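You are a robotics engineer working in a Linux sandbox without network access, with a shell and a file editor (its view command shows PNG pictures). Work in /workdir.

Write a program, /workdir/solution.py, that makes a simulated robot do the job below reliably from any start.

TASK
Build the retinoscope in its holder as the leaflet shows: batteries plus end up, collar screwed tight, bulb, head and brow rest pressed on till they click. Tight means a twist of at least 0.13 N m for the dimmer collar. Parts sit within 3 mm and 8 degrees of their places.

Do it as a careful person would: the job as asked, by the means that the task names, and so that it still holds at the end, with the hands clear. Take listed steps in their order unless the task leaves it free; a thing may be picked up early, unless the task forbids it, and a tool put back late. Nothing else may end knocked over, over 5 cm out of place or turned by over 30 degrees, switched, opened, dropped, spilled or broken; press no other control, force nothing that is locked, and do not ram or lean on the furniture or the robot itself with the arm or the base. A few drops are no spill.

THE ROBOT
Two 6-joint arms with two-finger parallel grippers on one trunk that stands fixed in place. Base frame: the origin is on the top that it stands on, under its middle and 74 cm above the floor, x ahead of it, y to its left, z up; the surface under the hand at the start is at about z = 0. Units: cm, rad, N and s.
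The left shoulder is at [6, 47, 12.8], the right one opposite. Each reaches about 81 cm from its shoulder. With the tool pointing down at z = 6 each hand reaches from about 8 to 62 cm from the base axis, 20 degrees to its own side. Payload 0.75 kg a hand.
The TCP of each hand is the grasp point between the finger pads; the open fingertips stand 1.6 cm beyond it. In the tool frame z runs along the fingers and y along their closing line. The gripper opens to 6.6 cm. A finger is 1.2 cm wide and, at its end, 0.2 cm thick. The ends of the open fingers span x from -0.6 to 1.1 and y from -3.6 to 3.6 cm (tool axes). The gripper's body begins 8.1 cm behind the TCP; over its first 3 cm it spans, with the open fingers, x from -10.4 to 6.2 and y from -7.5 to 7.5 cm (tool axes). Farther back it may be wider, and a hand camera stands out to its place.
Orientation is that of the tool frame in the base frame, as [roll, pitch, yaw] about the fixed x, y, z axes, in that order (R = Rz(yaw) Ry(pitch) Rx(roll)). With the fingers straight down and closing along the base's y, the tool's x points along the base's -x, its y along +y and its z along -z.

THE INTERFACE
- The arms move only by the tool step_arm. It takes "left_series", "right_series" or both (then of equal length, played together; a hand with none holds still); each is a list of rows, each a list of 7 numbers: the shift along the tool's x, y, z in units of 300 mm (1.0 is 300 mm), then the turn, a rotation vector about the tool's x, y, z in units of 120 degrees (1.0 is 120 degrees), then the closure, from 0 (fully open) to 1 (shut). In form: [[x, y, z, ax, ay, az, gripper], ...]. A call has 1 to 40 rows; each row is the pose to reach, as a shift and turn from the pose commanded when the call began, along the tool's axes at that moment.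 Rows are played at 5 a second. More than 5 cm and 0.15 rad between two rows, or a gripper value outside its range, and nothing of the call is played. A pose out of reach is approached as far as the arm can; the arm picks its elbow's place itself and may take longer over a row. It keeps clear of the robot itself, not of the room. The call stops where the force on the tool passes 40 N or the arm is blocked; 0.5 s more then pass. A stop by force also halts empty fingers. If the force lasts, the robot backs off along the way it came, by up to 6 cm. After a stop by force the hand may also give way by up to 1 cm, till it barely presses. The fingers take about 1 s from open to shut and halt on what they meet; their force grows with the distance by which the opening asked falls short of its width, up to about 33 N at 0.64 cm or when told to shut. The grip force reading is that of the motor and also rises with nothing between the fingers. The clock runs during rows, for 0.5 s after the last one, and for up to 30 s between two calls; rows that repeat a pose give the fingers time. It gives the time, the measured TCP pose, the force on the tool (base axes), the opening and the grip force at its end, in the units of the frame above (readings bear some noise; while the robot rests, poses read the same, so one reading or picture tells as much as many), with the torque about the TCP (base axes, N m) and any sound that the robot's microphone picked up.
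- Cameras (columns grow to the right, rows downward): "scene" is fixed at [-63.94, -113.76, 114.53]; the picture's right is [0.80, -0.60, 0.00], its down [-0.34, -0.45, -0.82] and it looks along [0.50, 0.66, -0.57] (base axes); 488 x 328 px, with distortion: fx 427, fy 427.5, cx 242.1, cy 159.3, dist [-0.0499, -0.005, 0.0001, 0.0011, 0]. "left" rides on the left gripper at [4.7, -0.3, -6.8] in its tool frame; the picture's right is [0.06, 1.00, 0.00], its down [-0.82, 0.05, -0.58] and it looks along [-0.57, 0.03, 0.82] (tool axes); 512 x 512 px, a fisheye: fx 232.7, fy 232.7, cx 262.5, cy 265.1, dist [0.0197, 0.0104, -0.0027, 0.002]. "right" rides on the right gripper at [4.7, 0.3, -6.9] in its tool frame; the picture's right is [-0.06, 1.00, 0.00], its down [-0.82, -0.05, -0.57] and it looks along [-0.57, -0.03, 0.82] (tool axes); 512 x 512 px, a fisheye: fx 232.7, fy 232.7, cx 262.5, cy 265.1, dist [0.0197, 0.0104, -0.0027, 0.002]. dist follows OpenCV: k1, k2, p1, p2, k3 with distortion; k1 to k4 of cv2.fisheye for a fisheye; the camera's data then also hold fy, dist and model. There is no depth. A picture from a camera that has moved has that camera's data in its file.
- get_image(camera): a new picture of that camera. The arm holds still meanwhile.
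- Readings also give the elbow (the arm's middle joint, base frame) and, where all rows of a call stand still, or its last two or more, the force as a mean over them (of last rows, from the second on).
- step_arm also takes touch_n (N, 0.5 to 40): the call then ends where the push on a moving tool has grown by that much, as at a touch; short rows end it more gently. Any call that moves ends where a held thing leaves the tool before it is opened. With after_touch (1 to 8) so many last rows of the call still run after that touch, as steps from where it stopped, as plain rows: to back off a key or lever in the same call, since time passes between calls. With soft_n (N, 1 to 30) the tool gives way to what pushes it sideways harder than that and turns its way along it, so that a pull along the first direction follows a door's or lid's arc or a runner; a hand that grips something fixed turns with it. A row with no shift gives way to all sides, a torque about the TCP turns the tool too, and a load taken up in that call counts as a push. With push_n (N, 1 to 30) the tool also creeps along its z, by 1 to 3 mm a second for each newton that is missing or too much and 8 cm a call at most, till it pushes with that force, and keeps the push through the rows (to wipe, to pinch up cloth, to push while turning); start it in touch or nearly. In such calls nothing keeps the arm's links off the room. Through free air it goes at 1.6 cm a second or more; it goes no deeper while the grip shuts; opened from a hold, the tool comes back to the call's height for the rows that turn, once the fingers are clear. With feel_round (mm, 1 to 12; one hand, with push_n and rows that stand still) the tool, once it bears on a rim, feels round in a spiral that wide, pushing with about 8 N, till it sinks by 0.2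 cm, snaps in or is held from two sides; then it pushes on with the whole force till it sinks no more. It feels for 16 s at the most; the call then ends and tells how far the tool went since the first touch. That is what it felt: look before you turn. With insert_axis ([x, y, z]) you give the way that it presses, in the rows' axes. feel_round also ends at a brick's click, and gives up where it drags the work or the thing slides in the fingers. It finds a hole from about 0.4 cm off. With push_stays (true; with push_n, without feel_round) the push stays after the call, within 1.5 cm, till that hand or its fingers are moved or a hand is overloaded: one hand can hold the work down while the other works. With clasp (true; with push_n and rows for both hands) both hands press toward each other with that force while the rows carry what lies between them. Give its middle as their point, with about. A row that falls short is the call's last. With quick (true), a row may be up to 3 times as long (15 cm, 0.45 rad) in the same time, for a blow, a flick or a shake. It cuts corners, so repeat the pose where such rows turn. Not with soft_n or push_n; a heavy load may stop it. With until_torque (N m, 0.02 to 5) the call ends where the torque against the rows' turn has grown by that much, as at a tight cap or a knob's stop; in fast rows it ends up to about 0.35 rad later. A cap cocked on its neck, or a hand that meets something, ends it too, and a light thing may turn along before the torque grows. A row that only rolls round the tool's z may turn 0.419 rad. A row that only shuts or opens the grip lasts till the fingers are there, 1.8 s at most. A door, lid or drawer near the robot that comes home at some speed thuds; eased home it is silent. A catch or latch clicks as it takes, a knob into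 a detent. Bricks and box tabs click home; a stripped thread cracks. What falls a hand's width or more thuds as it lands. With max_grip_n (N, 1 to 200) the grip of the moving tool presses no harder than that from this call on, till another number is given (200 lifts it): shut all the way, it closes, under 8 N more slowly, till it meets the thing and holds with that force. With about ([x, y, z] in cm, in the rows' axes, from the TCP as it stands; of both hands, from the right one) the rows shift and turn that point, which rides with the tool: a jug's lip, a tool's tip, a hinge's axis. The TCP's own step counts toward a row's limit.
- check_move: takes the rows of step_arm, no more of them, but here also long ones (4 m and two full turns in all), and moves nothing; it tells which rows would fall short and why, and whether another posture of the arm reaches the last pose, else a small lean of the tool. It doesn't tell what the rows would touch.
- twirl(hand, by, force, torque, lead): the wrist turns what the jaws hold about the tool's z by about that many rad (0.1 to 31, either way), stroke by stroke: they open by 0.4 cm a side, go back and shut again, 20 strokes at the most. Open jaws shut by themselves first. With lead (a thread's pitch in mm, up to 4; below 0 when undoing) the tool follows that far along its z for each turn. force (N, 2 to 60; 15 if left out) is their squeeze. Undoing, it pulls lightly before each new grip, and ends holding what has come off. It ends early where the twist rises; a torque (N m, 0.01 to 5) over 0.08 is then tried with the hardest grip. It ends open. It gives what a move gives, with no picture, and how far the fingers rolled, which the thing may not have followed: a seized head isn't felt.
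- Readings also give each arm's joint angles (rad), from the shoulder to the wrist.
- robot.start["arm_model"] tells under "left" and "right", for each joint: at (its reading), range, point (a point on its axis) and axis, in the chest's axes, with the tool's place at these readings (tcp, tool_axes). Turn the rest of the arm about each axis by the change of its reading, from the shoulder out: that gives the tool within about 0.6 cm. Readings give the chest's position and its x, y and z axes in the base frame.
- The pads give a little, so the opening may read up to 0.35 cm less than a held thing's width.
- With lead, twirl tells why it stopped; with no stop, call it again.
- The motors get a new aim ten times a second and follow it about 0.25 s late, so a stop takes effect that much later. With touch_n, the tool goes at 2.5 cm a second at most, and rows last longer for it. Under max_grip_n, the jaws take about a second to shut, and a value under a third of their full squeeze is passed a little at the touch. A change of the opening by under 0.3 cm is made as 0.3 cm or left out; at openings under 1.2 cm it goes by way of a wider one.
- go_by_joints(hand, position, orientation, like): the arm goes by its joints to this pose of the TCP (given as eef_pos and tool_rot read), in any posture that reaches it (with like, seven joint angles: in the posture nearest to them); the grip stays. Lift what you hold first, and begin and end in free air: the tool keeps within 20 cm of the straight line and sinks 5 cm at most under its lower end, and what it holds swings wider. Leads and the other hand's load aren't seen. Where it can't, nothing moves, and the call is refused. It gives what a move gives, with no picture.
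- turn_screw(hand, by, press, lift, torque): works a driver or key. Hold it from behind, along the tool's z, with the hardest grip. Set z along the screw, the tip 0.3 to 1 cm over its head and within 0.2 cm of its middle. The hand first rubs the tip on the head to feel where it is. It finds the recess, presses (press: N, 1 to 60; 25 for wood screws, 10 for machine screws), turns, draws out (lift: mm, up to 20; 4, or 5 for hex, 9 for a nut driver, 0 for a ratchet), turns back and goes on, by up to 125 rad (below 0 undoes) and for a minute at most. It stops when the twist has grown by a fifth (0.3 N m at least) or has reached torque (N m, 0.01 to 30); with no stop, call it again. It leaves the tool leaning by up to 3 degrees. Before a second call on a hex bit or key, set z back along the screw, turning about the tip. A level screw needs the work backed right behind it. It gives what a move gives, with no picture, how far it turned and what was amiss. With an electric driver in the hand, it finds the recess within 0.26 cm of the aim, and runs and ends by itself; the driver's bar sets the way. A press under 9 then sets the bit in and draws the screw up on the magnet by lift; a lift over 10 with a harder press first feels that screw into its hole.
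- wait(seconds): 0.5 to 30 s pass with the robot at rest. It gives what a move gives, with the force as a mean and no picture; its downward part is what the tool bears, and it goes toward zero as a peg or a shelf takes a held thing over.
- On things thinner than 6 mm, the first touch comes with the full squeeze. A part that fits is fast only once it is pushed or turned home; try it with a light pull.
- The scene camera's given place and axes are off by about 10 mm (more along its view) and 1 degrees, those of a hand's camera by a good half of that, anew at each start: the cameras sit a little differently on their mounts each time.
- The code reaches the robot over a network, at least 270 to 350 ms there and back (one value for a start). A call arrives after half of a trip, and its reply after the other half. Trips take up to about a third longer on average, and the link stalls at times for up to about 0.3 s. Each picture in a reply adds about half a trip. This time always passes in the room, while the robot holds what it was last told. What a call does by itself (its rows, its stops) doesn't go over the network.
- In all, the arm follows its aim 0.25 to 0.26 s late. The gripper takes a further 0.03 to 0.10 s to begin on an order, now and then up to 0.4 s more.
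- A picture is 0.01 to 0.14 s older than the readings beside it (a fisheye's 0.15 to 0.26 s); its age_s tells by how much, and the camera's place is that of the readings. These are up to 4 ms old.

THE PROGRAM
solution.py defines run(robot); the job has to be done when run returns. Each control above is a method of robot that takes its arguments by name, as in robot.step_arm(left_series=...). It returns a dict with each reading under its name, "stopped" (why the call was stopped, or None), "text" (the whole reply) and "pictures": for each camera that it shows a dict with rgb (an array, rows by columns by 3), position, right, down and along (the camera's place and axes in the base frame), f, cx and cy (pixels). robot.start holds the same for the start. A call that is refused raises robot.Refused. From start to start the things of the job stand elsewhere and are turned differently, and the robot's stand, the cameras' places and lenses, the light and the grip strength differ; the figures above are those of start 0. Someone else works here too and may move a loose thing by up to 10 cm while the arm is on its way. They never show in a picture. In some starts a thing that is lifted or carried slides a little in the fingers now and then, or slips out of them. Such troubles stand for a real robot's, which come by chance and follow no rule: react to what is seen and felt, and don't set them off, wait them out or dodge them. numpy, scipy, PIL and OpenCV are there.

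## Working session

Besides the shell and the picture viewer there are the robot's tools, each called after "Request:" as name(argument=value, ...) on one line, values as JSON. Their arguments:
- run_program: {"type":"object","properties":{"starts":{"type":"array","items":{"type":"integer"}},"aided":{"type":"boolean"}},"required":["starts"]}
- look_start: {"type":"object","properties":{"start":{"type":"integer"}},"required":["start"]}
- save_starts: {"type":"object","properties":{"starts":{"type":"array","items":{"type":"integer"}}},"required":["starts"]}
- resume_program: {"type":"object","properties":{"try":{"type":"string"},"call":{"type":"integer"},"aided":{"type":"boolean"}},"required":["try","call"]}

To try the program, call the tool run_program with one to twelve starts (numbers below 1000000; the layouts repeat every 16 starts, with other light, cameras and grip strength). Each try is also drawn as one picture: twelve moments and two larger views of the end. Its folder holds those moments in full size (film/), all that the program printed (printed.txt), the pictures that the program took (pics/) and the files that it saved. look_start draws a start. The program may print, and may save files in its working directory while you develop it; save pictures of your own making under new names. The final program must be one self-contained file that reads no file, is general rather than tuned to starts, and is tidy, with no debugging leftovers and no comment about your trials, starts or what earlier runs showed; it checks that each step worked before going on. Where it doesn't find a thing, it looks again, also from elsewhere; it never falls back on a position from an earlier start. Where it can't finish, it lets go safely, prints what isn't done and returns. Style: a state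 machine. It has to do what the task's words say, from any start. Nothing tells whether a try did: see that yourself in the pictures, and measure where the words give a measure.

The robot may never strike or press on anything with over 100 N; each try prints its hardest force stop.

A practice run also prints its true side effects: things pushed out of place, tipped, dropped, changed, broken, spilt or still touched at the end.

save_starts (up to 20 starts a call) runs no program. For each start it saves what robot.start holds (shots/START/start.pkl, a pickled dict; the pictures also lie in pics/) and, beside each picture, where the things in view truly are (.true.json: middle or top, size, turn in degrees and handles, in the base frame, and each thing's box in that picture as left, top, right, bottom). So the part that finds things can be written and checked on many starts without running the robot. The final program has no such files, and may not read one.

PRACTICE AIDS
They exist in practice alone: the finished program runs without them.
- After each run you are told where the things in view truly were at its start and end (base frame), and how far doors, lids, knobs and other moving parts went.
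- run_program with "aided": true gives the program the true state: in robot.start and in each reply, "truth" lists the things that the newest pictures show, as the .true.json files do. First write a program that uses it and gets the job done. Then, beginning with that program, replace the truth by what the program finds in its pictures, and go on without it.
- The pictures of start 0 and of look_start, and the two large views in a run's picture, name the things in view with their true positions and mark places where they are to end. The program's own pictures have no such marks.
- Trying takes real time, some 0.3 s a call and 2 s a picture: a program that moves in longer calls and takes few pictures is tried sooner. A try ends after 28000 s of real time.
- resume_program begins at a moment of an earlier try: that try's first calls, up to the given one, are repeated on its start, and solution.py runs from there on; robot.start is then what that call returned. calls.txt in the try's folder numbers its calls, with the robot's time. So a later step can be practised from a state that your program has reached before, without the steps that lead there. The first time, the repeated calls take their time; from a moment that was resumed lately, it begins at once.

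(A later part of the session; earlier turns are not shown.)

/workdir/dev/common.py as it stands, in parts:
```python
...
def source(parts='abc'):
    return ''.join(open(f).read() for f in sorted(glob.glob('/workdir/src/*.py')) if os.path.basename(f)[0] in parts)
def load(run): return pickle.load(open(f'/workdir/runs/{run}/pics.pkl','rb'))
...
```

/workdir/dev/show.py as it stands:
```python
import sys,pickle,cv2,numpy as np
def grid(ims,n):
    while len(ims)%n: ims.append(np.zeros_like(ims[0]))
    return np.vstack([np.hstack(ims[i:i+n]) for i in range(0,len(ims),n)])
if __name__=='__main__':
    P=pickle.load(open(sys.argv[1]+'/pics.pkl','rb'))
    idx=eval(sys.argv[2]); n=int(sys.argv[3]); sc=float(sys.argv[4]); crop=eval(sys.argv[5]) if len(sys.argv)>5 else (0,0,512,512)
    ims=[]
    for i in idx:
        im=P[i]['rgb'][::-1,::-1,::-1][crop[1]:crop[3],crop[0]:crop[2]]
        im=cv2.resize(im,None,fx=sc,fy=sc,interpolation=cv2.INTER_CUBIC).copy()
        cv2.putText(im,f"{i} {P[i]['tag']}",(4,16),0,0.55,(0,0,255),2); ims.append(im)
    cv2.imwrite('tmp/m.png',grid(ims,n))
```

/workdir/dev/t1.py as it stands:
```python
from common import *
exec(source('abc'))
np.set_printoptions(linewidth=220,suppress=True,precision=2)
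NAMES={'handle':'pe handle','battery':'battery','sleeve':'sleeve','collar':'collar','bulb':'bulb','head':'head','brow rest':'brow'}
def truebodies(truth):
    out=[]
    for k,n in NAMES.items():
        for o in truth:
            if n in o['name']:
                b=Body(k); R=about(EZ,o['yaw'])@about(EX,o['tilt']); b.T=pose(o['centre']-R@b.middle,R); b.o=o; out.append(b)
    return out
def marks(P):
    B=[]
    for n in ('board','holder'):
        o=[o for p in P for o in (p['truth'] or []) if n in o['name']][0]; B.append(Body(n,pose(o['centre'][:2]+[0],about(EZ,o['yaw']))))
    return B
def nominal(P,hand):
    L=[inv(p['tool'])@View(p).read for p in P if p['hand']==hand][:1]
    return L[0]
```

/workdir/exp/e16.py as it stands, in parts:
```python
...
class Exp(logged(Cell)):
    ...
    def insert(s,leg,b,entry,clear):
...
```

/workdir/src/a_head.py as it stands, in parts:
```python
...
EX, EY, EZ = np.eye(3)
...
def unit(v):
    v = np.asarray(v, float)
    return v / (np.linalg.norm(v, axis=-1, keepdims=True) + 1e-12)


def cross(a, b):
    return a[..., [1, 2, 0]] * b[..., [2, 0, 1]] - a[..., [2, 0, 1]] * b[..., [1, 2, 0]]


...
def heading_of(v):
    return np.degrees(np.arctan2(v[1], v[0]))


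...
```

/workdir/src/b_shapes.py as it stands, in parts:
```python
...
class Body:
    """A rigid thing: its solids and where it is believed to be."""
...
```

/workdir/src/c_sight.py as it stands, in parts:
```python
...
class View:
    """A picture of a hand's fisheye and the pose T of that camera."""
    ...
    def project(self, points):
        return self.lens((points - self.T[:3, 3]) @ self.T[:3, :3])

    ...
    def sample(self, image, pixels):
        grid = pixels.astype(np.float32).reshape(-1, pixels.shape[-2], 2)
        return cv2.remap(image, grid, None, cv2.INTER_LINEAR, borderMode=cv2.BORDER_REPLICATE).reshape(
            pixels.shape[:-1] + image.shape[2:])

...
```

```bash
cd /workdir; sed -n '/== collar/,$p' runs/020_start3/printed.txt | grep -v 'battery d' | cut -c1-330 | grep -v '^ *$' | awk '!/ look (pre|put|over|left) /' | sed -n '4,200p' | cut -c1-210
```

```text
   width 1.67 1.67 of 1.7
  #20 look above collar r t315 arm 0.12/0.2 marks [0.55 0.52]
     collar d [-0.02 -0.12 -0.02] 0.5 sup 24 0.36 at [15.26  1.41 15.63] y94 t0.6 T [15.3,1.5,15.7]|95,1
   over off [ 0.04 -0.06  1.18] rot [ 0.1   0.23 -0.08] F [ 3.1 18.5  2.5] M [-0.28 -0.02 -0.03] w 1.67
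   down off [0.04 0.04 0.65] rot [ 0.51  0.17 -0.12] F [ 3.23 15.36  4.1 ] M [-0.31 -0.04  0.04] w 1.67
      ~330 step_arm {'push_n': 6, 'feel_round': 4} the right went: [-0.02, -0.02, -0.53] | stop 3 (right hand): it sank and bears again, or is held from two sides
   felt off [0.03 0.1  0.07] rot [ 1.67 -0.33  0.4 ] F [ 2.29 11.28  8.04] M [ 0.22 -0.2  -0.03] w 1.69
  #21 look in collar r t330 arm 0.14/0.2 marks [0.54 0.53]
     collar d [ 0.02 -0.14 -0.03] 0.2 sup 28 0.42 at [15.21  1.21 12.84] y95 t1.6 T [15.3,1.3,12.9]|95,1
     collar d [-0.05  0.03 -0.1 ] 0.4 sup 37 0.44 at [15.12  1.32 12.7 ] y94 t0.4 T [15.1,1.4,12.9]|95,0
     collar d [ 0.17  0.16 -0.  ] 1.1 sup 42 0.47 at [15.4   1.44 12.7 ] y94 t1.1 T [15.1,1.4,12.9]|95,0
    shut w 3.7 [15.38  1.47 12.34] F [-0.06  1.76  4.03] M [-0.05  0.08 -0.03] q6 -1.590
    rolled w 3.7 [15.15  1.45 12.28] F [-1.78  5.92  1.12] M [-0.35  0.02  0.06] q6 1.400
      T [15.2,1.3,12.9]|-77,0 [15.2,1.3,6.6]|139,0 [15.2,1.3,1.7]|-160,0
    back w 5.21 [15.23  1.42 12.11] F [-0.08 -1.48  2.15] M [ 0.15  0.04 -0.02] q6 -1.494
    shut w 3.63 [15.2   1.46 11.99] F [-0.33 -0.09  1.95] M [ 0.32 -0.01 -0.02] q6 -1.497
    rolled w 3.48 [15.32  1.56 11.92] F [-1.24  5.85 -0.18] M [-0.12 -0.06  0.02] q6 1.496
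      T [15.2,1.4,12.8]|119,0 [15.2,1.3,6.6]|136,0 [15.2,1.3,1.7]|-160,0
    back w 5.17 [15.37  1.51 11.88] F [-0.65  2.14  0.05] M [-0.25 -0.04  0.01] q6 -1.499
    shut w 3.57 [15.31  1.51 11.86] F [-0.13  0.68  1.2 ] M [ 0.2  -0.07 -0.03] q6 -1.499
    rolled w 3.55 [15.27  1.54 11.81] F [ 0.57 -2.76  1.51] M [ 0.12 -0.07  0.02] q6 1.494
      T [15.3,1.4,12.8]|-47,1 [15.2,1.4,6.6]|137,1 [15.2,1.3,1.7]|-160,0
    back w 5.17 [15.31  1.53 11.8 ] F [ 0.46 -1.65  1.04] M [ 0.04 -0.01 -0.02] q6 -1.501
    shut w 3.53 [15.28  1.53 11.8 ] F [-0.55  2.07 -0.24] M [-0.01 -0.1  -0.03] q6 -1.503
    rolled w 3.44 [15.31  1.57 11.78] F [-0.33  0.8   0.35] M [-0.25 -0.2   0.04] q6 1.492
      T [15.2,1.4,12.8]|149,1 [15.2,1.4,6.6]|136,1 [15.2,1.3,1.7]|-160,0
    back w 5.24 [15.35  1.54 11.78] F [ 0.2  -1.76  0.17] M [ 0.27 -0.05 -0.07] q6 -1.491
    shut w 3.55 [15.34  1.53 11.78] F [-0.38  2.34 -0.24] M [-0.28 -0.2   0.04] q6 -1.496
    rolled w 3.53 [15.27  1.56 11.72] F [ 0.73 -4.41  1.48] M [0.21 0.07 0.04] q6 1.501
      T [15.3,1.4,12.7]|-22,1 [15.2,1.4,6.6]|137,1 [15.2,1.3,1.7]|-160,0
    back w 5.24 [15.25  1.51 11.74] F [-1.26  4.21 -1.73] M [-0.3  -0.17 -0.03] q6 -1.489
    shut w 3.55 [15.3   1.52 11.75] F [-0.72  3.55 -0.04] M [-0.37  0.02  0.05] q6 -1.499
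    rolled w 3.55 [15.29  1.55 11.68] F [ 0.21 -0.37 -0.15] M [-0.36 -0.15  0.04] q6 1.492
      T [15.3,1.4,12.7]|169,1 [15.2,1.4,6.6]|137,1 [15.2,1.3,1.7]|-160,0
    back w 5.24 [15.34  1.51 11.69] F [ 0.4  -1.99  0.47] M [ 0.05 -0.03 -0.03] q6 -1.494
    shut w 3.46 [15.33  1.48 11.68] F [-0.41  0.76  0.12] M [-0.15 -0.15  0.02] q6 -1.492
      ~467 step_arm {'until_torque': 0.07} stop 8 (left hand): the torque grew by the amount asked
    rolled w 3.46 [15.33  1.49 11.67] F [-0.4  3.9 -1. ] M [-0.25 -0.17 -0.03] q6 -0.445
      T [15.2,1.5,12.7]|110,1 [15.2,1.4,6.6]|138,1 [15.2,1.3,1.7]|-160,0
    hard w 3.42 [15.33  1.49 11.67] F [-0.84  3.97 -0.02] M [-0.24 -0.18  0.  ] q6 -0.447
        q6 -0.431 M -0.020        q6 -0.426 M 0.080        q6 -0.410 M 0.140        q6 -0.393 M 0.150        q6 -0.367 M 0.140        q6 -0.353 M 0.190        q6 -0.330 M 0.140        q6 -0.311 M 0.210        q
      T [15.2,1.4,12.6]|100,1 [15.2,1.3,6.6]|136,1 [15.2,1.3,1.7]|-160,0
    open w 5.21 [15.31  1.44 11.66] F [-1.16  3.89 -1.74] M [-0.25 -0.16  0.  ] q6 -0.262
  #32 look tight l t490 arm 0.03/0.2 marks [0.57 0.49]
     collar d [ 0.03 -0.05 -0.21] 0.3 sup 41 0.46 at [15.27  1.23 12.49] y94 t0.3 T [15.2,1.3,12.6]|100,0
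== bulb r 136/-1->119/0 c0.7 w1.2 tcp [0.   1.28 1.27] stage [27.2  -1.61] tilt 89
     bulb d [ 0.01 -0.   -0.  ] 0.3 sup 14 0.48 at [ 10.62 -15.69   1.42] y47 t88.9 T [10.6,-15.7,1.4]|-134,90
   grasp miss [ 0.03 -0.03  0.02] 0.2 F [-0.05  1.82  4.56]
   width 1.06 1.06 of 1.16
     bulb d [-0.14  0.11 -0.47] 7.5 sup 11 0.38 at [27.78 -2.83  2.93] y29 t97.7 T [27.8,-2.9,3.4]|-163,91
   down off [-0.05  0.01 -0.  ] rot [ 0.03 -0.08 -0.06] F [1.01 2.16 3.63] M [-0.24  0.02  0.04] w 1.06
     bulb d [ 0.08 -0.32 -0.  ] 2.2 sup 13 0.41 at [28.08 -3.32  0.58] y32 t90.0 T [28.0,-3.2,0.6]|-153,90
== bulb r -57/-29->34/59 c3.8 w1.2 tcp [0.   1.05 2.89] final
     bulb d [ 0.04  0.   -0.  ] 1.5 sup 14 0.51 at [28.11 -3.32  0.58] y30 t90.0 T [28.0,-3.2,0.6]|-153,90
   grasp miss [-0.02 -0.12 -0.14] 0.5 F [-3.8  -5.88  2.9 ]
   width 1.06 1.06 of 1.16
  #37 look above bulb r t583 arm 0.16/0.2 marks [0.   0.63]
     bulb d [-0.03 -0.17 -0.19] 0.5 sup 15 0.41 at [15.16  0.86 17.39] y124 t0.9 T [15.2,0.9,17.4]|27,0
     collar d [ 0.02  0.06 -0.  ] 0.3 sup 37 0.37 at [15.25  1.34 12.49] y94 t0.3 T [15.2,1.3,12.6]|100,0
   over off [-0.05  0.02  1.48] rot [-0.15  0.04  0.18] F [-0.5  0.   3.4] M [-0.04  0.08 -0.1 ] w 1.06
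   down off [ 0.03 -0.07  0.58] rot [-0.15 -0.04  0.17] F [-1.3   1.21  4.34] M [-0.09 -0.02 -0.22] w 1.06
      ~612 step_arm {'push_n': 6, 'feel_round': 4} the right went: [-0.05, 0.0, -0.04]
   felt off [0.04 0.14 0.09] rot [ 0.71 -0.8   4.6 ] F [-0.98  1.71  9.11] M [-0.02 -0.1  -0.22] w 1.06
  #38 look in bulb r t612 arm 0.18/0.1 marks [0.   0.64]
     bulb d [-0.04 -0.09 -0.08] 0.1 sup 11 0.41 at [15.22  1.37 14.71] y128 t0.9 T [15.2,1.4,14.8]|31,1
     collar d [0.02 0.13 0.  ] 0.7 sup 39 0.39 at [15.25  1.41 12.49] y94 t0.7 T [15.2,1.4,12.6]|104,1
   push 12 off [0.17 0.31 0.06] rot [ 1.73 -1.    4.2 ] F [-0.51  1.29 13.34] M [0.06 0.04 0.02] w 1.06
      ~619 step_arm {'push_n': 18} heard: snap
   push 18 off [ 0.26  0.47 -0.04] rot [ 2.62 -1.65  4.35] F [-1.28  0.74 18.89] M [ 0.01 -0.21 -0.27] w 1.06
{'stopped': None, 'clock': 619.0, 'chest position': [0.02, -0.0, 12.79], 'chest axes': [[1.0, 0.0, 0.0001], [0.0, 1.0, 0.0], [-0.0001, 0.0, 1.0]], 'heard': 'snap', 'pictures': {}}
  #39 look pressed bulb r t619 arm 0.24/0.3 marks [0.  0.6]
     bulb d [-0.13 -0.16 -0.09] 0.3 sup 9 0.43 at [15.33  1.58 14.56] y128 t3.3 T [15.4,1.7,14.7]|31,1
     collar d [ 0.12  0.33 -0.  ] 1.7 sup 36 0.37 at [15.35  1.61 12.49] y94 t1.7 T [15.3,1.6,12.7]|104,2
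   eased off [ 0.13 -0.24 -0.07] rot [ 2.62 -0.72  4.19] F [-1.37  8.95  3.28] M [ 0.01 -0.37 -0.07] w 1.06
     bulb d [-0.01 -0.01 -0.15] 0.3 sup 11 0.40 at [15.24  1.33 14.55] y123 t0.2 T [15.2,1.3,14.7]|31,0
     collar d [-0.    0.05 -0.  ] 0.3 sup 35 0.38 at [15.23  1.33 12.49] y94 t0.3 T [15.2,1.3,12.6]|103,0
== sleeve r 164/0->-175/0 c0.1 w2.8 tcp [0.09 0.32 2.47] final
     sleeve d [ 0.03 -0.01 -0.  ] 0.1 sup 15 0.35 at [ 12.48 -19.1    2.3 ] y90 t0.0 T [12.5,-19.1,2.3]|90,0
   grasp miss [0.08 0.09 0.04] 0.3 F [0.39 1.27 4.55]
   width 2.58 2.58 of 2.8
  #42 look above sleeve r t658 arm 0.14/0.1 marks [0.48 0.53]
     sleeve d [ 0.03 -0.1  -0.02] 1.8 sup 15 0.22 at [15.18  1.36 19.73] y110 t2.2 T [15.1,1.4,19.9]|110,0
     bulb d [-0.07  0.01 -0.  ] 0.3 sup 0 0.02 at [15.16  1.29 14.55] y123 t0.3 T [15.2,1.3,14.7]|31,0
   over off [-0.03 -0.05  4.52] rot [-0.06  0.01  0.09] F [ 2.6 15.4  4.7] M [-0.22  0.12  0.01] w 2.58
   down off [ 0.04 -0.05  1.14] rot [ 0.25 -0.07  0.19] F [ 1.97 12.8   3.25] M [-0.17 -0.02  0.02] w 2.58
      ~691 step_arm {'push_n': 6, 'feel_round': 4} the right went: [0.06, -0.08, -0.13]
   felt off [ 0.06  0.06 -0.22] rot [ 1.92 -0.08  0.66] F [ 0.38  0.75 10.27] M [-0.34 -0.02  0.  ] w 2.58
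  #43 look in sleeve r t691 arm 0.14/0.1 marks [0.51 0.5 ]
     sleeve d [ 0.02 -0.14  0.02] 1.3 sup 16 0.24 at [15.25  1.15 13.8 ] y110 t2.1 T [15.2,1.1,14.0]|111,1
     bulb d [ 0.02 -0.12 -0.  ] 0.5 sup 10 0.41 at [15.25  1.16 14.54] y123 t0.5 T [15.2,1.1,14.7]|32,1
     sleeve d [ 0.03 -0.07 -0.21] 1.1 sup 21 0.34 at [15.2   1.22 13.8 ] y110 t1.1 T [15.2,1.2,14.0]|111,0
     bulb d [-0.03  0.03 -0.  ] 0.2 sup 2 0.12 at [15.2   1.31 14.54] y123 t0.2 T [15.2,1.3,14.7]|32,0
== head r 0/0->149/0 c0.1 w3.0 tcp [-0.   -0.33  5.  ] final
     head d [ 0.04 -0.08 -0.  ] 1.3 sup 27 0.40 at [ 18.56 -25.12   4.2 ] y91 t0.4 T [18.5,-25.1,4.2]|-89,0
   grasp miss [-0.04 -0.05  0.01] 0.1 F [0.36 0.81 4.67]
   width 2.89 2.89 of 3.0
  #46 look above head r t732 arm 0.13/0.1 marks [0.46 0.51]
     head d [-0.05 -0.1  -0.09] 1.5 sup 23 0.29 at [15.2   1.45 21.33] y-120 t1.7 T [15.3,1.4,21.6]|59,1
     sleeve d [-0.06  0.03 -0.  ] 0.3 sup 8 0.31 at [15.17  1.3  13.8 ] y110 t0.3 T [15.2,1.2,14.0]|111,0
   over off [-0.01  0.04  2.82] rot [ 0.1  -0.16  0.11] F [ 4.4 19.8  6.3] M [-0.23  0.1   0.07] w 2.89
   down off [-0.11 -0.07  1.19] rot [0.33 0.02 0.14] F [ 3.08 15.03  4.05] M [-0.01 -0.04  0.02] w 2.89
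      ~760 step_arm {'push_n': 6, 'feel_round': 4} the right went: [0.09, 0.45, -1.23] | stop 3 (right hand): it sank and bears again, or is held from two sides
   felt off [ 0.02  0.53 -0.04] rot [ 1.91 -0.44  0.01] F [0.87 3.46 9.33] M [-0.37 -0.04  0.03] w 2.89
  #47 look in head r t760 arm 0.17/0.2 marks [0.51 0.51]
     head d [ 0.01 -0.14 -0.03] 0.8 sup 21 0.28 at [15.15  1.59 17.38] y-120 t2.0 T [15.3,1.5,17.7]|60,2
     sleeve d [ 0.    0.31 -0.  ] 1.4 sup 10 0.59 at [15.24  1.59 13.79] y110 t1.4 T [15.2,1.5,14.0]|110,1
   push 12 off [ 0.07  0.68 -0.13] rot [ 2.93 -1.56 -0.25] F [ 2.    7.56 14.9 ] M [-0.62 -0.11  0.02] w 2.89
   push 18 off [ 0.09  0.84 -0.13] rot [ 4.04 -1.65 -0.29] F [ 1.1   3.8  21.17] M [-0.82 -0.09  0.02] w 2.91
   push 24 off [-0.    1.08 -0.19] rot [ 4.99 -1.79 -0.21] F [ 1.56  4.4  28.62] M [-0.88 -0.08  0.  ] w 2.93
      ~773 step_arm {'push_n': 30} heard: snap
   push 30 off [-0.05  1.33 -0.3 ] rot [ 6.04 -1.97 -0.14] F [ 1.64  6.9  34.84] M [-0.9  -0.1  -0.01] w 2.98
{'stopped': None, 'clock': 773.3, 'chest position': [0.02, -0.0, 12.79], 'chest axes': [[1.0, 0.0, 0.0002], [0.0, 1.0, 0.0], [-0.0002, 0.0, 1.0]], 'heard': 'snap', 'pictures': {}}
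  #48 look pressed head r t773 arm 0.16/0.2 marks [0.51 0.52]
     head d [-0.03 -0.11 -0.05] 6.3 sup 15 0.21 at [14.95  2.18 17.09] y-120 t7.9 T [15.2,2.0,17.6]|60,1
     sleeve d [-0.07  0.33 -0.  ] 1.5 sup 3 0.11 at [15.16  1.61 13.79] y110 t1.5 T [15.2,2.0,14.0]|109,3
   eased off [ 0.2   1.3  -0.33] rot [ 2.04 -7.25 -0.64] F [-1.53 -9.49 14.36] M [-1.34  0.12  0.02] w 3.0
   turn off [ 0.18  1.32 -0.34] rot [ 1.76 -7.68 -3.72] F [ -2.07 -14.01  12.29] M [-0.95  0.19  0.28] w 3.0
      T [15.1,2.2,17.6]|57,2 [15.1,2.0,12.7]|101,4 [15.1,2.1,14.1]|106,4 [15.2,1.3,1.7]|-160,0
     head d [ 0.03  0.02 -0.04] 1.2 sup 6 0.10 at [14.73  1.24 17.38] y-123 t6.6 T [15.3,1.5,17.6]|57,1
     sleeve d [ 0.05  0.16 -0.  ] 0.7 sup 5 0.29 at [15.28  1.44 13.79] y110 t0.7 T [15.3,1.4,14.0]|107,1
== brow rest r 0/0->146/-4 c0.8 w4.4 tcp [-0.   -0.33  1.8 ] final
     brow rest d [-0.04 -0.06 -0.  ] 0.9 sup 16 0.43 at [  6.44 -24.63   1.8 ] y90 t0.0 T [6.5,-24.7,1.8]|-90,0
   grasp miss [-0.03 -0.08  0.03] 0.3 F [-0.12  1.48  4.87]
   width 4.12 4.12 of 4.4
  #52 look above brow rest r t817 arm 0.11/0.2 marks [0.45 0.53]
     brow rest d [-0.05 -0.04 -0.27] 4.5 sup 23 0.55 at [15.19  1.32 23.39] y-123 t4.7 T [15.2,1.2,23.7]|57,6
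     head d [-0.07  0.02 -0.  ] 0.3 sup 10 0.27 at [15.14  1.31 17.41] y-123 t0.3 T [15.2,1.3,17.6]|57,0
   over off [-0.05  0.04  1.1 ] rot [ 0.04 -0.03  0.08] F [ 3.  20.8  7.8] M [-0.26 -0.07 -0.04] w 4.28
   down off [-0.04  0.04  0.37] rot [ 0.22 -0.08  0.15] F [ 2.03 19.5   7.95] M [-0.23  0.   -0.03] w 4.28
      ~845 step_arm {'push_n': 6, 'feel_round': 4} the right went: [0.42, -0.13, -0.43]
   felt off [ 0.42 -0.04 -0.17] rot [ 2.45 -0.24  0.77] F [ 0.2   2.75 12.34] M [-0.07 -0.09 -0.04] w 4.29
  #53 look in brow rest r t845 arm 0.17/0.2 marks [0.48 0.56]
     brow rest d [-0.08 -0.14 -0.08] 1.4 sup 19 0.52 at [15.38  1.06 20.9 ] y-122 t7.1 T [15.5,0.9,21.4]|58,4
     head d [ 0.09 -0.17 -0.  ] 0.7 sup 8 0.24 at [15.3   1.12 17.41] y-123 t0.7 T [15.4,1.0,17.6]|58,2
   push 12 off [ 0.36 -0.   -0.25] rot [3.49 0.9  0.75] F [-0.03 11.29 17.66] M [-0.37 -0.01 -0.05] w 4.29
   push 18 off [ 0.37 -0.   -0.24] rot [4.62 0.62 1.19] F [-0.27  8.93 23.21] M [-0.54  0.09 -0.01] w 4.29
      ~854 step_arm {'push_n': 24} heard: snap
   push 24 off [ 0.5  -0.04 -2.37] rot [4.31 0.51 1.05] F [ 0.02  7.23 23.5 ] M [-0.54 -0.11 -0.02] w 3.78
{'stopped': None, 'clock': 854.5, 'chest position': [0.02, -0.0, 12.79], 'chest axes': [[1.0, 0.0, 0.0001], [0.0, 1.0, 0.0], [-0.0001, 0.0, 1.0]], 'heard': 'snap', 'pictures': {}}
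  #54 look pressed brow rest r t854 arm 0.13/0.2 marks [0.47 0.52]
     brow rest d [ 0.06 -0.17 -0.08] 35.4 sup 1 0.21 at [15.62  1.   18.7 ] y-122 t37.8 T [15.4,0.6,21.3]|58,2
     head d [-0.04 -0.26  0.  ] 0.9 sup 11 0.12 at [15.17  1.03 17.41] y-123 t0.9 T [15.3,0.7,17.6]|58,2
   eased off [ 0.96 -0.19 -2.31] rot [-15.12 -28.93  -2.91] F [-1.74 -7.2   7.04] M [-0.73 -0.04 -0.06] w 3.76
     brow rest d [ 0.01  0.05 -0.26] 1.7 sup 16 0.40 at [15.05  1.33 20.89] y-122 t5.1 T [15.2,1.3,21.3]|58,0
     head d [-0.12  0.16 -0.  ] 0.7 sup 7 0.24 at [15.09  1.45 17.4 ] y-123 t0.7 T [15.2,1.3,17.6]|58,0
```

```bash
cd /workdir; for s in 6 14 2; do echo START $s; grep -v '^ *$' runs/020_start$s/printed.txt | tail -n 22 | cut -c1-200; done
```

```text
START 6
  #17 look in battery l t267 arm 0.07/0.2 marks [0.   0.38]
     battery d [0.08 0.05 0.21] 1.1 sup 25 0.36 at [20.9  11.11 14.38] y-41 t1.6 T [20.6,10.9,14.5]|-44,3 [14.2,-20.7,3.3]|-50,0
     handle d [-0.03 -0.01 -0.  ] 0.3 sup 7 0.18 at [21.35 11.21  6.6 ] y-43 t0.3 T [21.2,11.2,6.7]|3,177
  #18 look above battery l t270 arm 0.04/0.1 marks [0.   0.41]
     battery d [ 0.01 -0.02  0.02] 0.1 sup 32 0.44 at [20.52 11.3  16.82] y-41 t1.4 T [20.2,11.1,17.0]|-44,2 [14.2,-20.7,3.3]|-50,0
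     handle d [-0.05  0.   -0.  ] 0.5 sup 6 0.12 at [21.33 11.22  6.6 ] y-43 t0.5 T [21.4,11.2,6.6]|3,180
   over off [-0.06  0.02  2.66] rot [0.04 0.16 0.1 ] F [ 0.4 -1.2  3.4] M [0.2  0.13 0.06] w 2.44
   down off [ 0.1  -0.13  2.05] rot [-0.35 -0.43 -0.23] F [-0.24 -5.21 13.27] M [0.31 0.4  0.12] w 2.44
      ~298 step_arm {'push_n': 6, 'feel_round': 4} the left went: [-0.28, -0.36, -0.13]
   felt off [-0.11 -0.52  1.92] rot [-0.24 -0.94 -0.59] F [-0.65 -0.25  9.62] M [0.26 0.22 0.06] w 2.47
  #19 look in battery l t298 arm 0.04/0.2 marks [0.  0.4]
     battery d [0.07 0.03 0.11] 0.7 sup 27 0.41 at [21.22 10.75 14.34] y-42 t1.4 T [20.8,10.5,14.5]|-45,2 [14.2,-20.7,3.3]|-50,0
     handle d [-0.07  0.03 -0.  ] 0.8 sup 7 0.16 at [21.3  11.25  6.6 ] y-43 t0.8 T [21.3,11.1,6.7]|3,178
TROUBLE Traceback (most recent call last):
  File "solution.py", line 1257, in run
    try: s.job()
         ~~~~~^^
  File "solution.py", line 1239, in job
    goal=s.insert(leg,b,entry,clear); h=leg.hand
  File "solution.py", line 1200, in insert
    raise Trouble('not in')
<run_path>.Trouble: not in
START 14
   felt off [ 0.03  0.55 -0.44] rot [ 1.87 -0.08 -0.06] F [1.4  6.04 6.31] M [ 0.2  -0.18 -0.03] w 2.45
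  #13 look in battery r t152 arm 0.15/0.2 marks [0.  0.4]
     battery d [ 0.15  0.08 -0.16] 0.2 sup 22 0.57 at [22.13  8.24 11.69] y-130 t2.0 T [22.1,7.9,11.8]|-128,0 [9.3,-10.8,3.3]|138,0
     handle d [ 0.02  0.09 -0.  ] 1.0 sup 13 0.22 at [21.95  7.79  6.59] y-25 t0.9 T [22.0,7.8,6.6]|-27,2
    [21.9,7.7,4.2]|-121,0 [9.3,-10.8,3.3]|138,0
== battery l -57/9->50/9 c0.1 w2.6 tcp [-0.26  0.07  4.32] final
  #15 look pre battery l t171 arm 0.39/0.1 marks [0.57 0.33]
     battery d [-0.01 -0.03  0.  ] 0.0 sup 1 0.02 at [  9.26 -10.73   3.3 ] y137 t0.1 T [21.9,7.7,4.2]|-121,0 [7.5,-12.8,3.3]|136,0
TROUBLE ~~~~^^^^^^^^^^^^^^^^^^^^^^^^^^^^^^^
  File "solution.py", line 705, in follow
    reply, path = self.call(self.rows(path[:40], ahead), **options), path[40:]
                  ~~~~~~~~~^^^^^^^^^^^^^^^^^^^^^^^^^^^^^^^^^^^^^^^^
  File "solution.py", line 697, in call
    reply = self.robot.step_arm(**{self.name + '_series': rows}, **options)
  File "solution.py", line 1116, in f
    r=getattr(s.r,n)(**k); s.tell(r); s.clock=r.get('clock',s.clock)
           ~~~~~~~~~~~~^^
Refused: row 1 steps farther than a row can; nothing moved
START 2
   felt off [ 0.06 -0.45  0.5 ] rot [ 0.88 -0.18  0.19] F [ 0.42 -0.09  8.  ] M [-0.21  0.   -0.01] w 3.07
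  #9 look in handle r t122 arm 0.11/0.2 marks [0.   0.44]
     handle d [-0.11  0.2   0.17] 7.7 sup 35 0.33 at [20.72  8.09  7.26] y15 t8.6 T [20.7,7.9,7.3]|15,6
  #10 look left handle r t128 arm 0.12/0.1 marks [0.   0.49]
     handle d [ 0.   -0.   -0.01] 0.6 sup 47 0.47 at [20.78  8.42  6.59] y15 t0.6 T [20.8,8.4,6.6]|16,0
== battery r 174/19->75/19 c0.4 w2.6 tcp [-0.18  0.1   4.36] final
TROUBLE Traceback (most recent call last):
  File "solution.py", line 1257, in run
    try: s.job()
         ~~~~~^^
  File "solution.py", line 1236, in job
    s.pick(leg,b)
    ~~~~~~^^^^^^^
  File "solution.py", line 1172, in pick
    s.travel(h,b.T@leg.grasp@pose([0,0,-HOVER])); h.grip(leg.width+PLAY)
    ~~~~~~~~^^^^^^^^^^^^^^^^^^^^^^^^^^^^^^^^^^^^
  File "solution.py", line 1047, in travel
    if hand.follow(self.route(hand, hand.joints(T)))['stopped'] or gap(hand.T, T)[0] > 1.5:
                   ~~~~~~~~~~^^^^^^^^^^^^^^^^^^^^^^
  File "solution.py", line 1040, in route
    raise Trouble(f'no free way for the {hand.name} hand')
<run_path>.Trouble: no free way for the right hand
```

```bash
cd /workdir
tail -n 12 runs/020_start14/calls.txt; grep -n TROUBLE -B3 runs/020_start14/printed.txt | cut -c1-150 | head; python3 - <<'E'
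import pickle,numpy as np
np.set_printoptions(precision=2,suppress=True)
for r in ('020_start14','020_start2'):
    P=pickle.load(open(f'runs/{r}/pics.pkl','rb'))
    for p in P[-3:]: print(r,p['tag'],p['hand'],p['q'],p['tool'][:3,3],p['force'])
E
grep '==' runs/020_start2/printed.txt; tail -n 4 runs/020_start2/calls.txt; cat dev/tp.py dev/layouts.py dev/cal.py
```

```text
75 156.1 s step_arm
76 157.8 s step_arm
77 158.2 s get_image
78 164.1 s step_arm
79 169.7 s step_arm
80 171.4 s step_arm
81 171.8 s get_image
82 173.5 s step_arm
83 175.4 s step_arm
84 177.2 s step_arm
85 179.1 s step_arm
86 181.3 s step_arm
33-== battery l -57/9->50/9 c0.1 w2.6 tcp [-0.26  0.07  4.32] final
34-  #15 look pre battery l t171 arm 0.39/0.1 marks [0.57 0.33]
35-     battery d [-0.01 -0.03  0.  ] 0.0 sup 1 0.02 at [  9.26 -10.73   3.3 ] y137 t0.1 T [21.9,7.7,4.2]|-121,0 [7.5,-12.8,3.3]|136,0
36:TROUBLE ~~~~^^^^^^^^^^^^^^^^^^^^^^^^^^^^^^^
020_start14 in battery right [ 1.29  0.55  1.12  0.02  1.09 -0.1 ] [21.98  8.63 13.74] [1.4  6.04 6.31]
020_start14 in battery right [ 1.29  0.55  0.97  0.02  1.25 -0.1 ] [21.99  8.64 18.4 ] [ 0.16  0.22 -5.34]
020_start14 pre battery left [-1.57  0.74  0.85  0.15  1.42 -0.58] [  8.84 -10.28  10.9 ] [-0.34  8.63 -0.07]
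020_start2 above handle right [ 1.29  0.71  0.87  0.02  1.4  -0.21] [21.22  8.31 11.61] [ -3.9  -14.41  -2.72]
020_start2 in handle right [ 1.3   0.67  1.07  0.02  1.2  -0.23] [20.87  7.99  7.93] [ 0.42 -0.09  8.  ]
020_start2 left handle right [ 1.3   0.66  0.94  0.02  1.35 -0.23] [20.87  8.05 12.45] [ 0.96  3.44 -5.22]
== handle r -17/9->90/9 c0.1 w3.2 tcp [0.07 0.26 6.15] final
== battery r 174/19->75/19 c0.4 w2.6 tcp [-0.18  0.1   4.36] final
58 124.5 s step_arm
59 126.4 s step_arm
60 128.1 s step_arm
61 128.4 s get_image
from cal import *
exec(source('e'))
LAY=pickle.load(open('tmp/layouts.pkl','rb'))
HOME={'handle':(1.2,2.2),'battery':(9.8,2.2),'collar':(11.3,0.7),'bulb':(13.0,1.0),'sleeve':(12.4,3.8),'head':(14.0,1.5),'brow rest':(20.2,0.6)}
def text(l):
    P=l.start@l.grasp; Q=l.goal@l.grasp; f=lambda T:'%4d/%3d'%(heading_of(cross(T[:3,1],EZ)),np.degrees(np.arctan2(-T[2,0],-T[2,2])))
    return '%s %s->%s c%.1f'%(l.hand.name[0],f(P),f(Q),l.cost)
for n in (map(int,sys.argv[1:]) if sys.argv[1:] else range(16)):
    H=list(hands_for(f'start{n}').values()); B=[Body(k,T) for k,T in LAY[n]]; holder=B[1]; fixed=[Body('mast',pose()),Body('leaflet',pose())]
    print('--',n)
    for kind in ('handle','battery','battery','collar','bulb','sleeve','head','brow rest'):
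        part=[b for b in B if b.kind==kind and not hasattr(b,'done')][0]; z,entry=HOME[kind]; t=time.time()
        goal=holder.T@pose([0,0,z]); l=plan(H,part,twins(kind,goal),entry,fixed+[b for b in B if b is not part])
        print('  %-9s tilt %3d %4.1fs'%(kind,angle(part.axis,EZ),time.time()-t),'NONE' if l is None else text(l)+('' if l.final else '  THEN tilt %d '%angle(l.goal[:3,2],EZ)+(text(l.then) if l.then else 'stuck')))
        part.T=goal if kind!='battery' else shifted(goal,[0,0,-4]); part.done=1
from shape import *
out={}
for kind in NAMES:
    for G,bel,run,b in problems_for(kind): out.setdefault(int(run.split('start')[1]),[]).append((kind,b.T))
for run in RUNS: out[int(run.split('start')[1])][:0]=[(b.kind,b.T) for b in calibrated(run)[1]]
pickle.dump(out,open('tmp/layouts.pkl','wb'))
"""calibrate the views of a dataset run (truth-seeded); cache poses in tmp/cal_RUN.pkl"""
from t1 import *
exec(source('d'))
def hands_for(run):
    class F: start=pickle.load(open(f'/workdir/shots/{int(run.split("start")[1])%16}/start.pkl','rb'))
    return {n:Hand(F,n) for n in ('left','right')}
def alltruth(P):
    T={}
    for p in P:
        for o in p['truth'] or []: T[o['name'],tuple(o['centre'])]=o
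    return list(T.values())
def calibrate(run):
    P=load(run); H=hands_for(run); B=marks(P); parts=truebodies(alltruth(P)); V=[]
    for n,h in H.items():
        S=[p for p in P if p['hand']==n]; h.nominal=h.mount=nominal(P,n)
        ok=[p for p in S if p['width']>1][:5]; h.mount=find_mount(ok,[p['width'] for p in ok],h.nominal)
        for p in S:
            if p['tag'] in('start','half') or p['width']<1: continue
            h.q,h.width=p['q'],p['width']; v=h.view(p); v.p=p; V.append(v)
    bel={n:Belief(h.doubt) for n,h in H.items()}
    for v in V: bel[v.hand.name].link([v]+v.blockers,v.tool[:3,3],v.basis)
    fit(V[::max(1,len(V)//12)],B,B+parts,list(bel.values()),(30,22,14,8,4))
    G=fit(V,B,B+parts,list(bel.values())+[loose([v]+v.blockers,0.04,0.1) for v in V]+[loose([b],(0.04,0.04,1e-3),(1e-2,1e-2,0.4)) for b in B],(4,3,2))
    sup=[support([g for g in G if g.view is v])[1] for v in V]; print(run,np.min(sup).round(2),np.median(sup).round(2))
    pickle.dump(dict(views=[([i for i,p in enumerate(P) if p is v.p][0],v.T,v.hand.mount,q) for v,q in zip(V,sup)],marks=[b.T for b in B]),open(f'/workdir/tmp/cal_{run}.pkl','wb'))
def calibrated(run):
    P=load(run); D=pickle.load(open(f'/workdir/tmp/cal_{run}.pkl','rb')); V=[]
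    for i,T,M,q in D['views']:
        if q>0.33:
            v=View(P[i]); v.T=T; v.p=P[i]; v.i=i; v.blockers=fingers_at(T@inv(M),P[i]['width']); V.append(v)
    return V,[Body(k,T) for k,T in zip(('board','holder'),D['marks'])],truebodies(alltruth(P))
RUNS=[f'005_start{n}' for n in (0,1,2,4,5,6,7,8,9,11,12,13)]+[f'009_start{n}' for n in (3,10,14,15)]
if __name__=='__main__':
    for r in (sys.argv[1:] or RUNS): calibrate(r)
```

View /workdir/runs/020_start3/film.png

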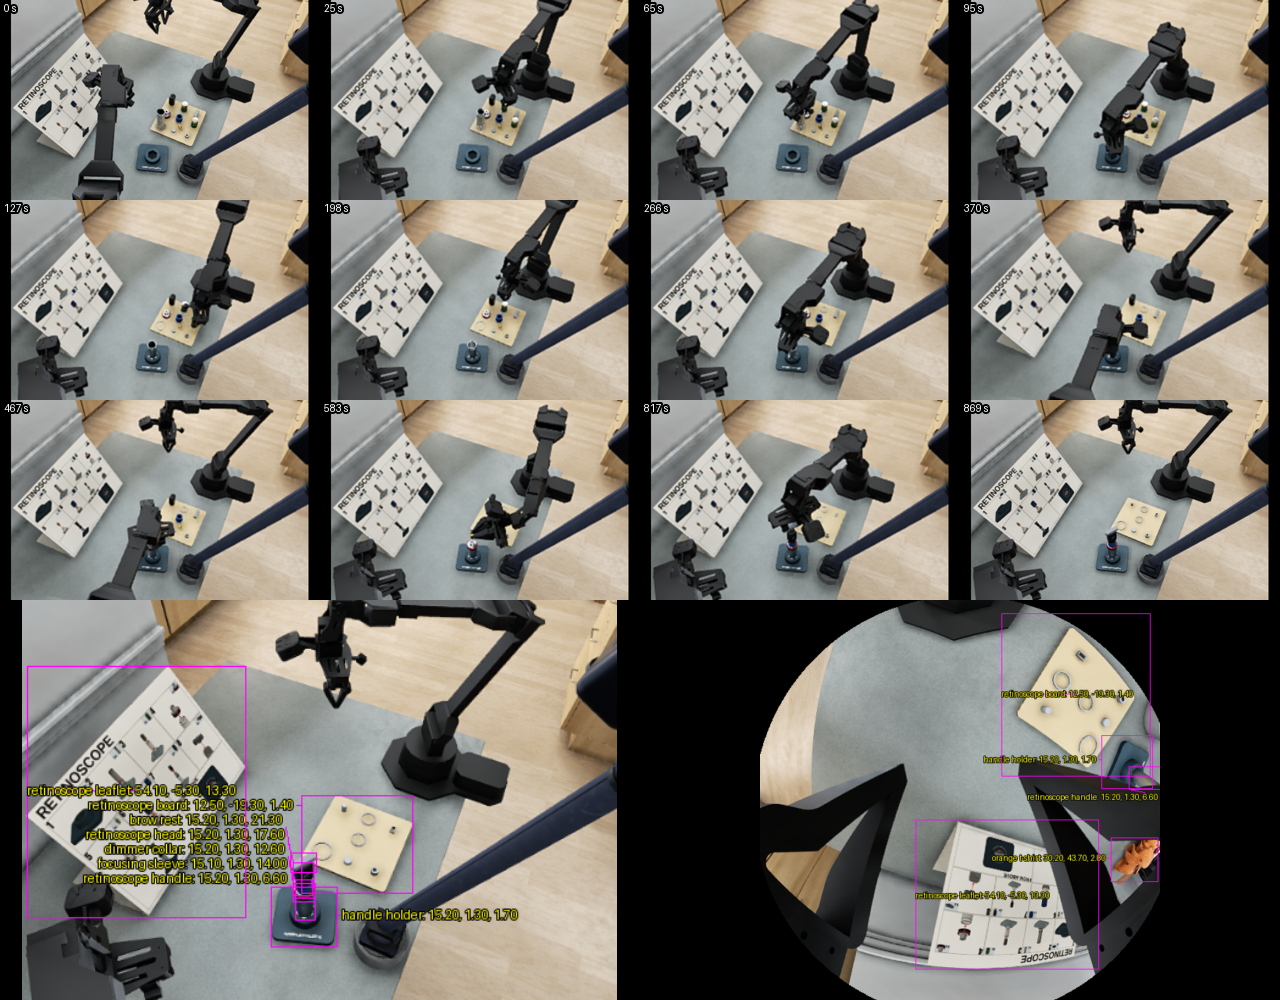

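```bash
cd /workdir; ls runs | tr '\n' ' '; ls tmp | tr '\n' ' '; for d in runs/00[1-4]*; do echo $d $(ls $d $d/pics 2>/dev/null | tr '\n' ' ' | cut -c1-300); done; grep -il leaflet exp/*.py | tr '\n' ' '
```

```text
002_start1 003_start3 004_start3 005_start0 005_start1 005_start11 005_start12 005_start13 005_start2 005_start4 005_start5 005_start6 005_start7 005_start8 005_start9 006_start8 007_start3 007_start4 007_start5 007_start6 008_start3 009_start10 009_start14 009_start15 009_start3 010_start3 011_start3 012_start3 013_start3 014_start3 015_start3 016_start3 017_start3 017_start4 018_start2 019_start3 019_start4 020_start14 020_start2 020_start3 020_start6 a0.png a1.png a10.png a11.png a2.png a3.png a4.png a5.png a6.png a7.png a8.png a9.png c1.txt c2.txt cal_005_start0.pkl cal_005_start1.pkl cal_005_start11.pkl cal_005_start12.pkl cal_005_start13.pkl cal_005_start2.pkl cal_005_start4.pkl cal_005_start5.pkl cal_005_start6.pkl cal_005_start7.pkl cal_005_start8.pkl cal_005_start9.pkl cal_009_start10.pkl cal_009_start14.pkl cal_009_start15.pkl cal_009_start3.pkl d1.py err.pkl layouts.pkl m.png m1.png p.txt p1.txt p2.txt scenes.png runs/002_start1 runs/002_start1: pics runs/002_start1/pics: 000_left.json 000_left.png 000_right.json 000_right.png 000_scene.json 000_scene.png
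runs/003_start3 runs/003_start3: calls.txt film film.png pics pics.pkl printed.txt solution.py runs/003_start3/pics: 000_left.json 000_left.png 000_right.json 000_right.png 000_scene.json 000_scene.png 002_left.json 002_left.png 004_left.json 004_left.png 007_left.json 007_left.png 009_left.json 009_left.png 012_l
runs/004_start3 runs/004_start3: calls.txt film film.png pics pics.pkl printed.txt solution.py runs/004_start3/pics: 000_left.json 000_left.png 000_right.json 000_right.png 000_scene.json 000_scene.png 004_left.json 004_left.png 009_right.json 009_right.png 012_right.json 012_right.png 014_right.json 014_right.png
```

```bash
cd /workdir; python3 - <<'E'
import pickle,cv2,numpy as np,glob,sys
sys.path.insert(0,'dev')
from show import grid
ims=[]
for r in ('003_start3','004_start3','006_start8'):
    P=pickle.load(open(f'runs/{r}/pics.pkl','rb')); print(r,len(P),[p.get('tag') for p in P])
    if r!='003_start3':
      for i,p in enumerate(P[:10]):
        im=cv2.resize(p['rgb'][:,:,::-1],(200,200),interpolation=cv2.INTER_AREA); cv2.putText(im,r[:3]+' %d'%i,(2,12),0,0.4,(0,0,255)); ims.append(im)
cv2.imwrite('tmp/m.png',grid(ims,6))
E
```

```text
003_start3 12 [None, None, None, None, None, None, None, None, None, None, None, None]
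004_start3 6 ['leaf', 'leaf', 'leaf', 'leaf', 'leaf', 'leaf']
006_start8 26 ['open0.00', 'open0.25', 'open0.50', 'open0.75', 'open0.90', 'open1.00', 'L0', 'L-45', 'L-90', 'L-135', 'L-180', 'Lnear0', 'Lnear0b', 'Lnear-90', 'Lnear-90 shut', 'Lnear0 shut', 'sleeve', 'sleeve', 'collar', 'collar', 'e bulb', 'e bulb', 'e head', 'e head', 'w rest', 'w rest']
```

View /workdir/tmp/m.png

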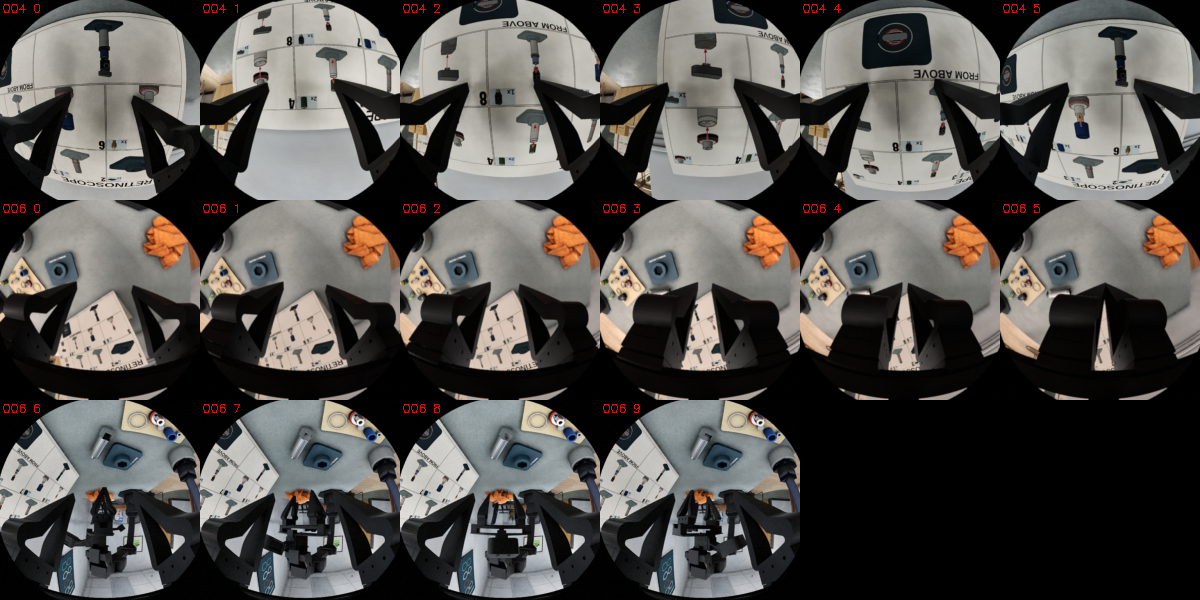

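```bash
cd /workdir; python3 - <<'E'
import pickle,cv2,numpy as np,glob,sys
sys.path.insert(0,'dev')
from show import grid
P=pickle.load(open('runs/004_start3/pics.pkl','rb')); ims=[]
for i,(cx,cy),h in ((0,(262,125),90),(5,(305,145),100),(4,(248,105),105),(3,(272,150),75)):
    im=P[i]['rgb'][max(cy-h,0):cy+h,cx-h:cx+h,::-1][::-1,::-1].astype(np.float32)
    im=255*(im/im.max())**0.6
    ims.append(cv2.resize(im.astype(np.uint8),(440,440),interpolation=cv2.INTER_CUBIC))
cv2.imwrite('tmp/m.png',grid(ims,2))
E
```

```text
(no output)
```

View /workdir/tmp/m.png

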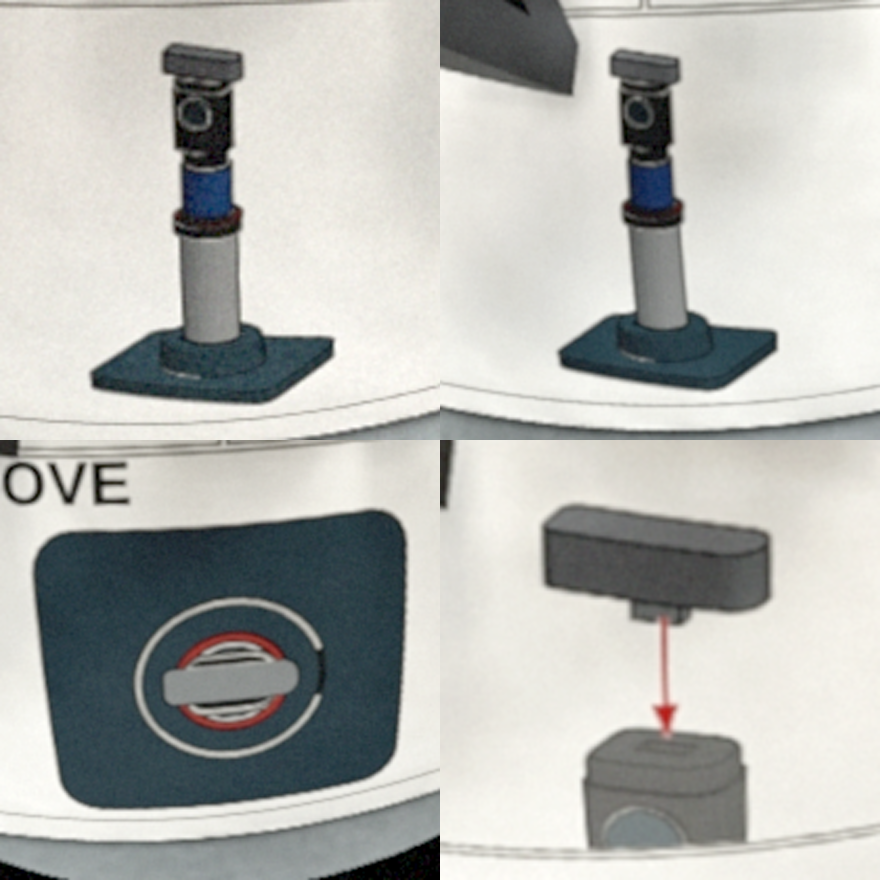

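```bash
cd /workdir; cat > dev/zoom.py <<'E'
"""zoom.py RUN 'idx' 'point or kind' halfcm size ncols: upright crops round a world point"""
from common import *
exec(source('abc'))
P=load(sys.argv[1]); ims=[]; half=float(sys.argv[4]); size=int(sys.argv[5])
for i in eval(sys.argv[2]):
    p=P[i]; v=View(p); v.T=p['T']; a=sys.argv[3]
    c=np.array(eval(a),float) if a[0] in '[(' else [Body(k,T).centre for k,T in p['scene'] if k==a][0]
    z=c-v.centre; d=np.linalg.norm(z); z/=d; x=unit(np.cross(z,EZ)); y=np.cross(z,x)
    g=np.linspace(-half,half,size); X=c+g[None,:,None]*x+g[:,None,None]*y
    im=v.sample(p['rgb'],v.project(X))[:,:,::-1]; im=(255*(im/255.)**0.75).astype(np.uint8).copy()
    cv2.putText(im,f"{i} h{heading_of(z):.0f} d{d:.0f}",(4,14),0,0.45,(0,0,255),1,cv2.LINE_AA); ims.append(im)
cv2.imwrite('tmp/m.png',grid(ims,min(int(sys.argv[6]),len(ims))))
E
python3 dev/zoom.py 020_start3 "[0,1,2,3,4,5,6,19,33,45]" head 4.5 200 5; cp tmp/m.png tmp/m1.png; python3 dev/zoom.py 020_start3 "[0,1,2,3,4,5,6,33,41,51]" "brow rest" 3.5 200 5; python3 -c "
import cv2,numpy as np; cv2.imwrite('tmp/m.png',np.vstack([cv2.imread('tmp/m1.png'),cv2.imread('tmp/m.png')]))"
```

```text
(no output)
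```

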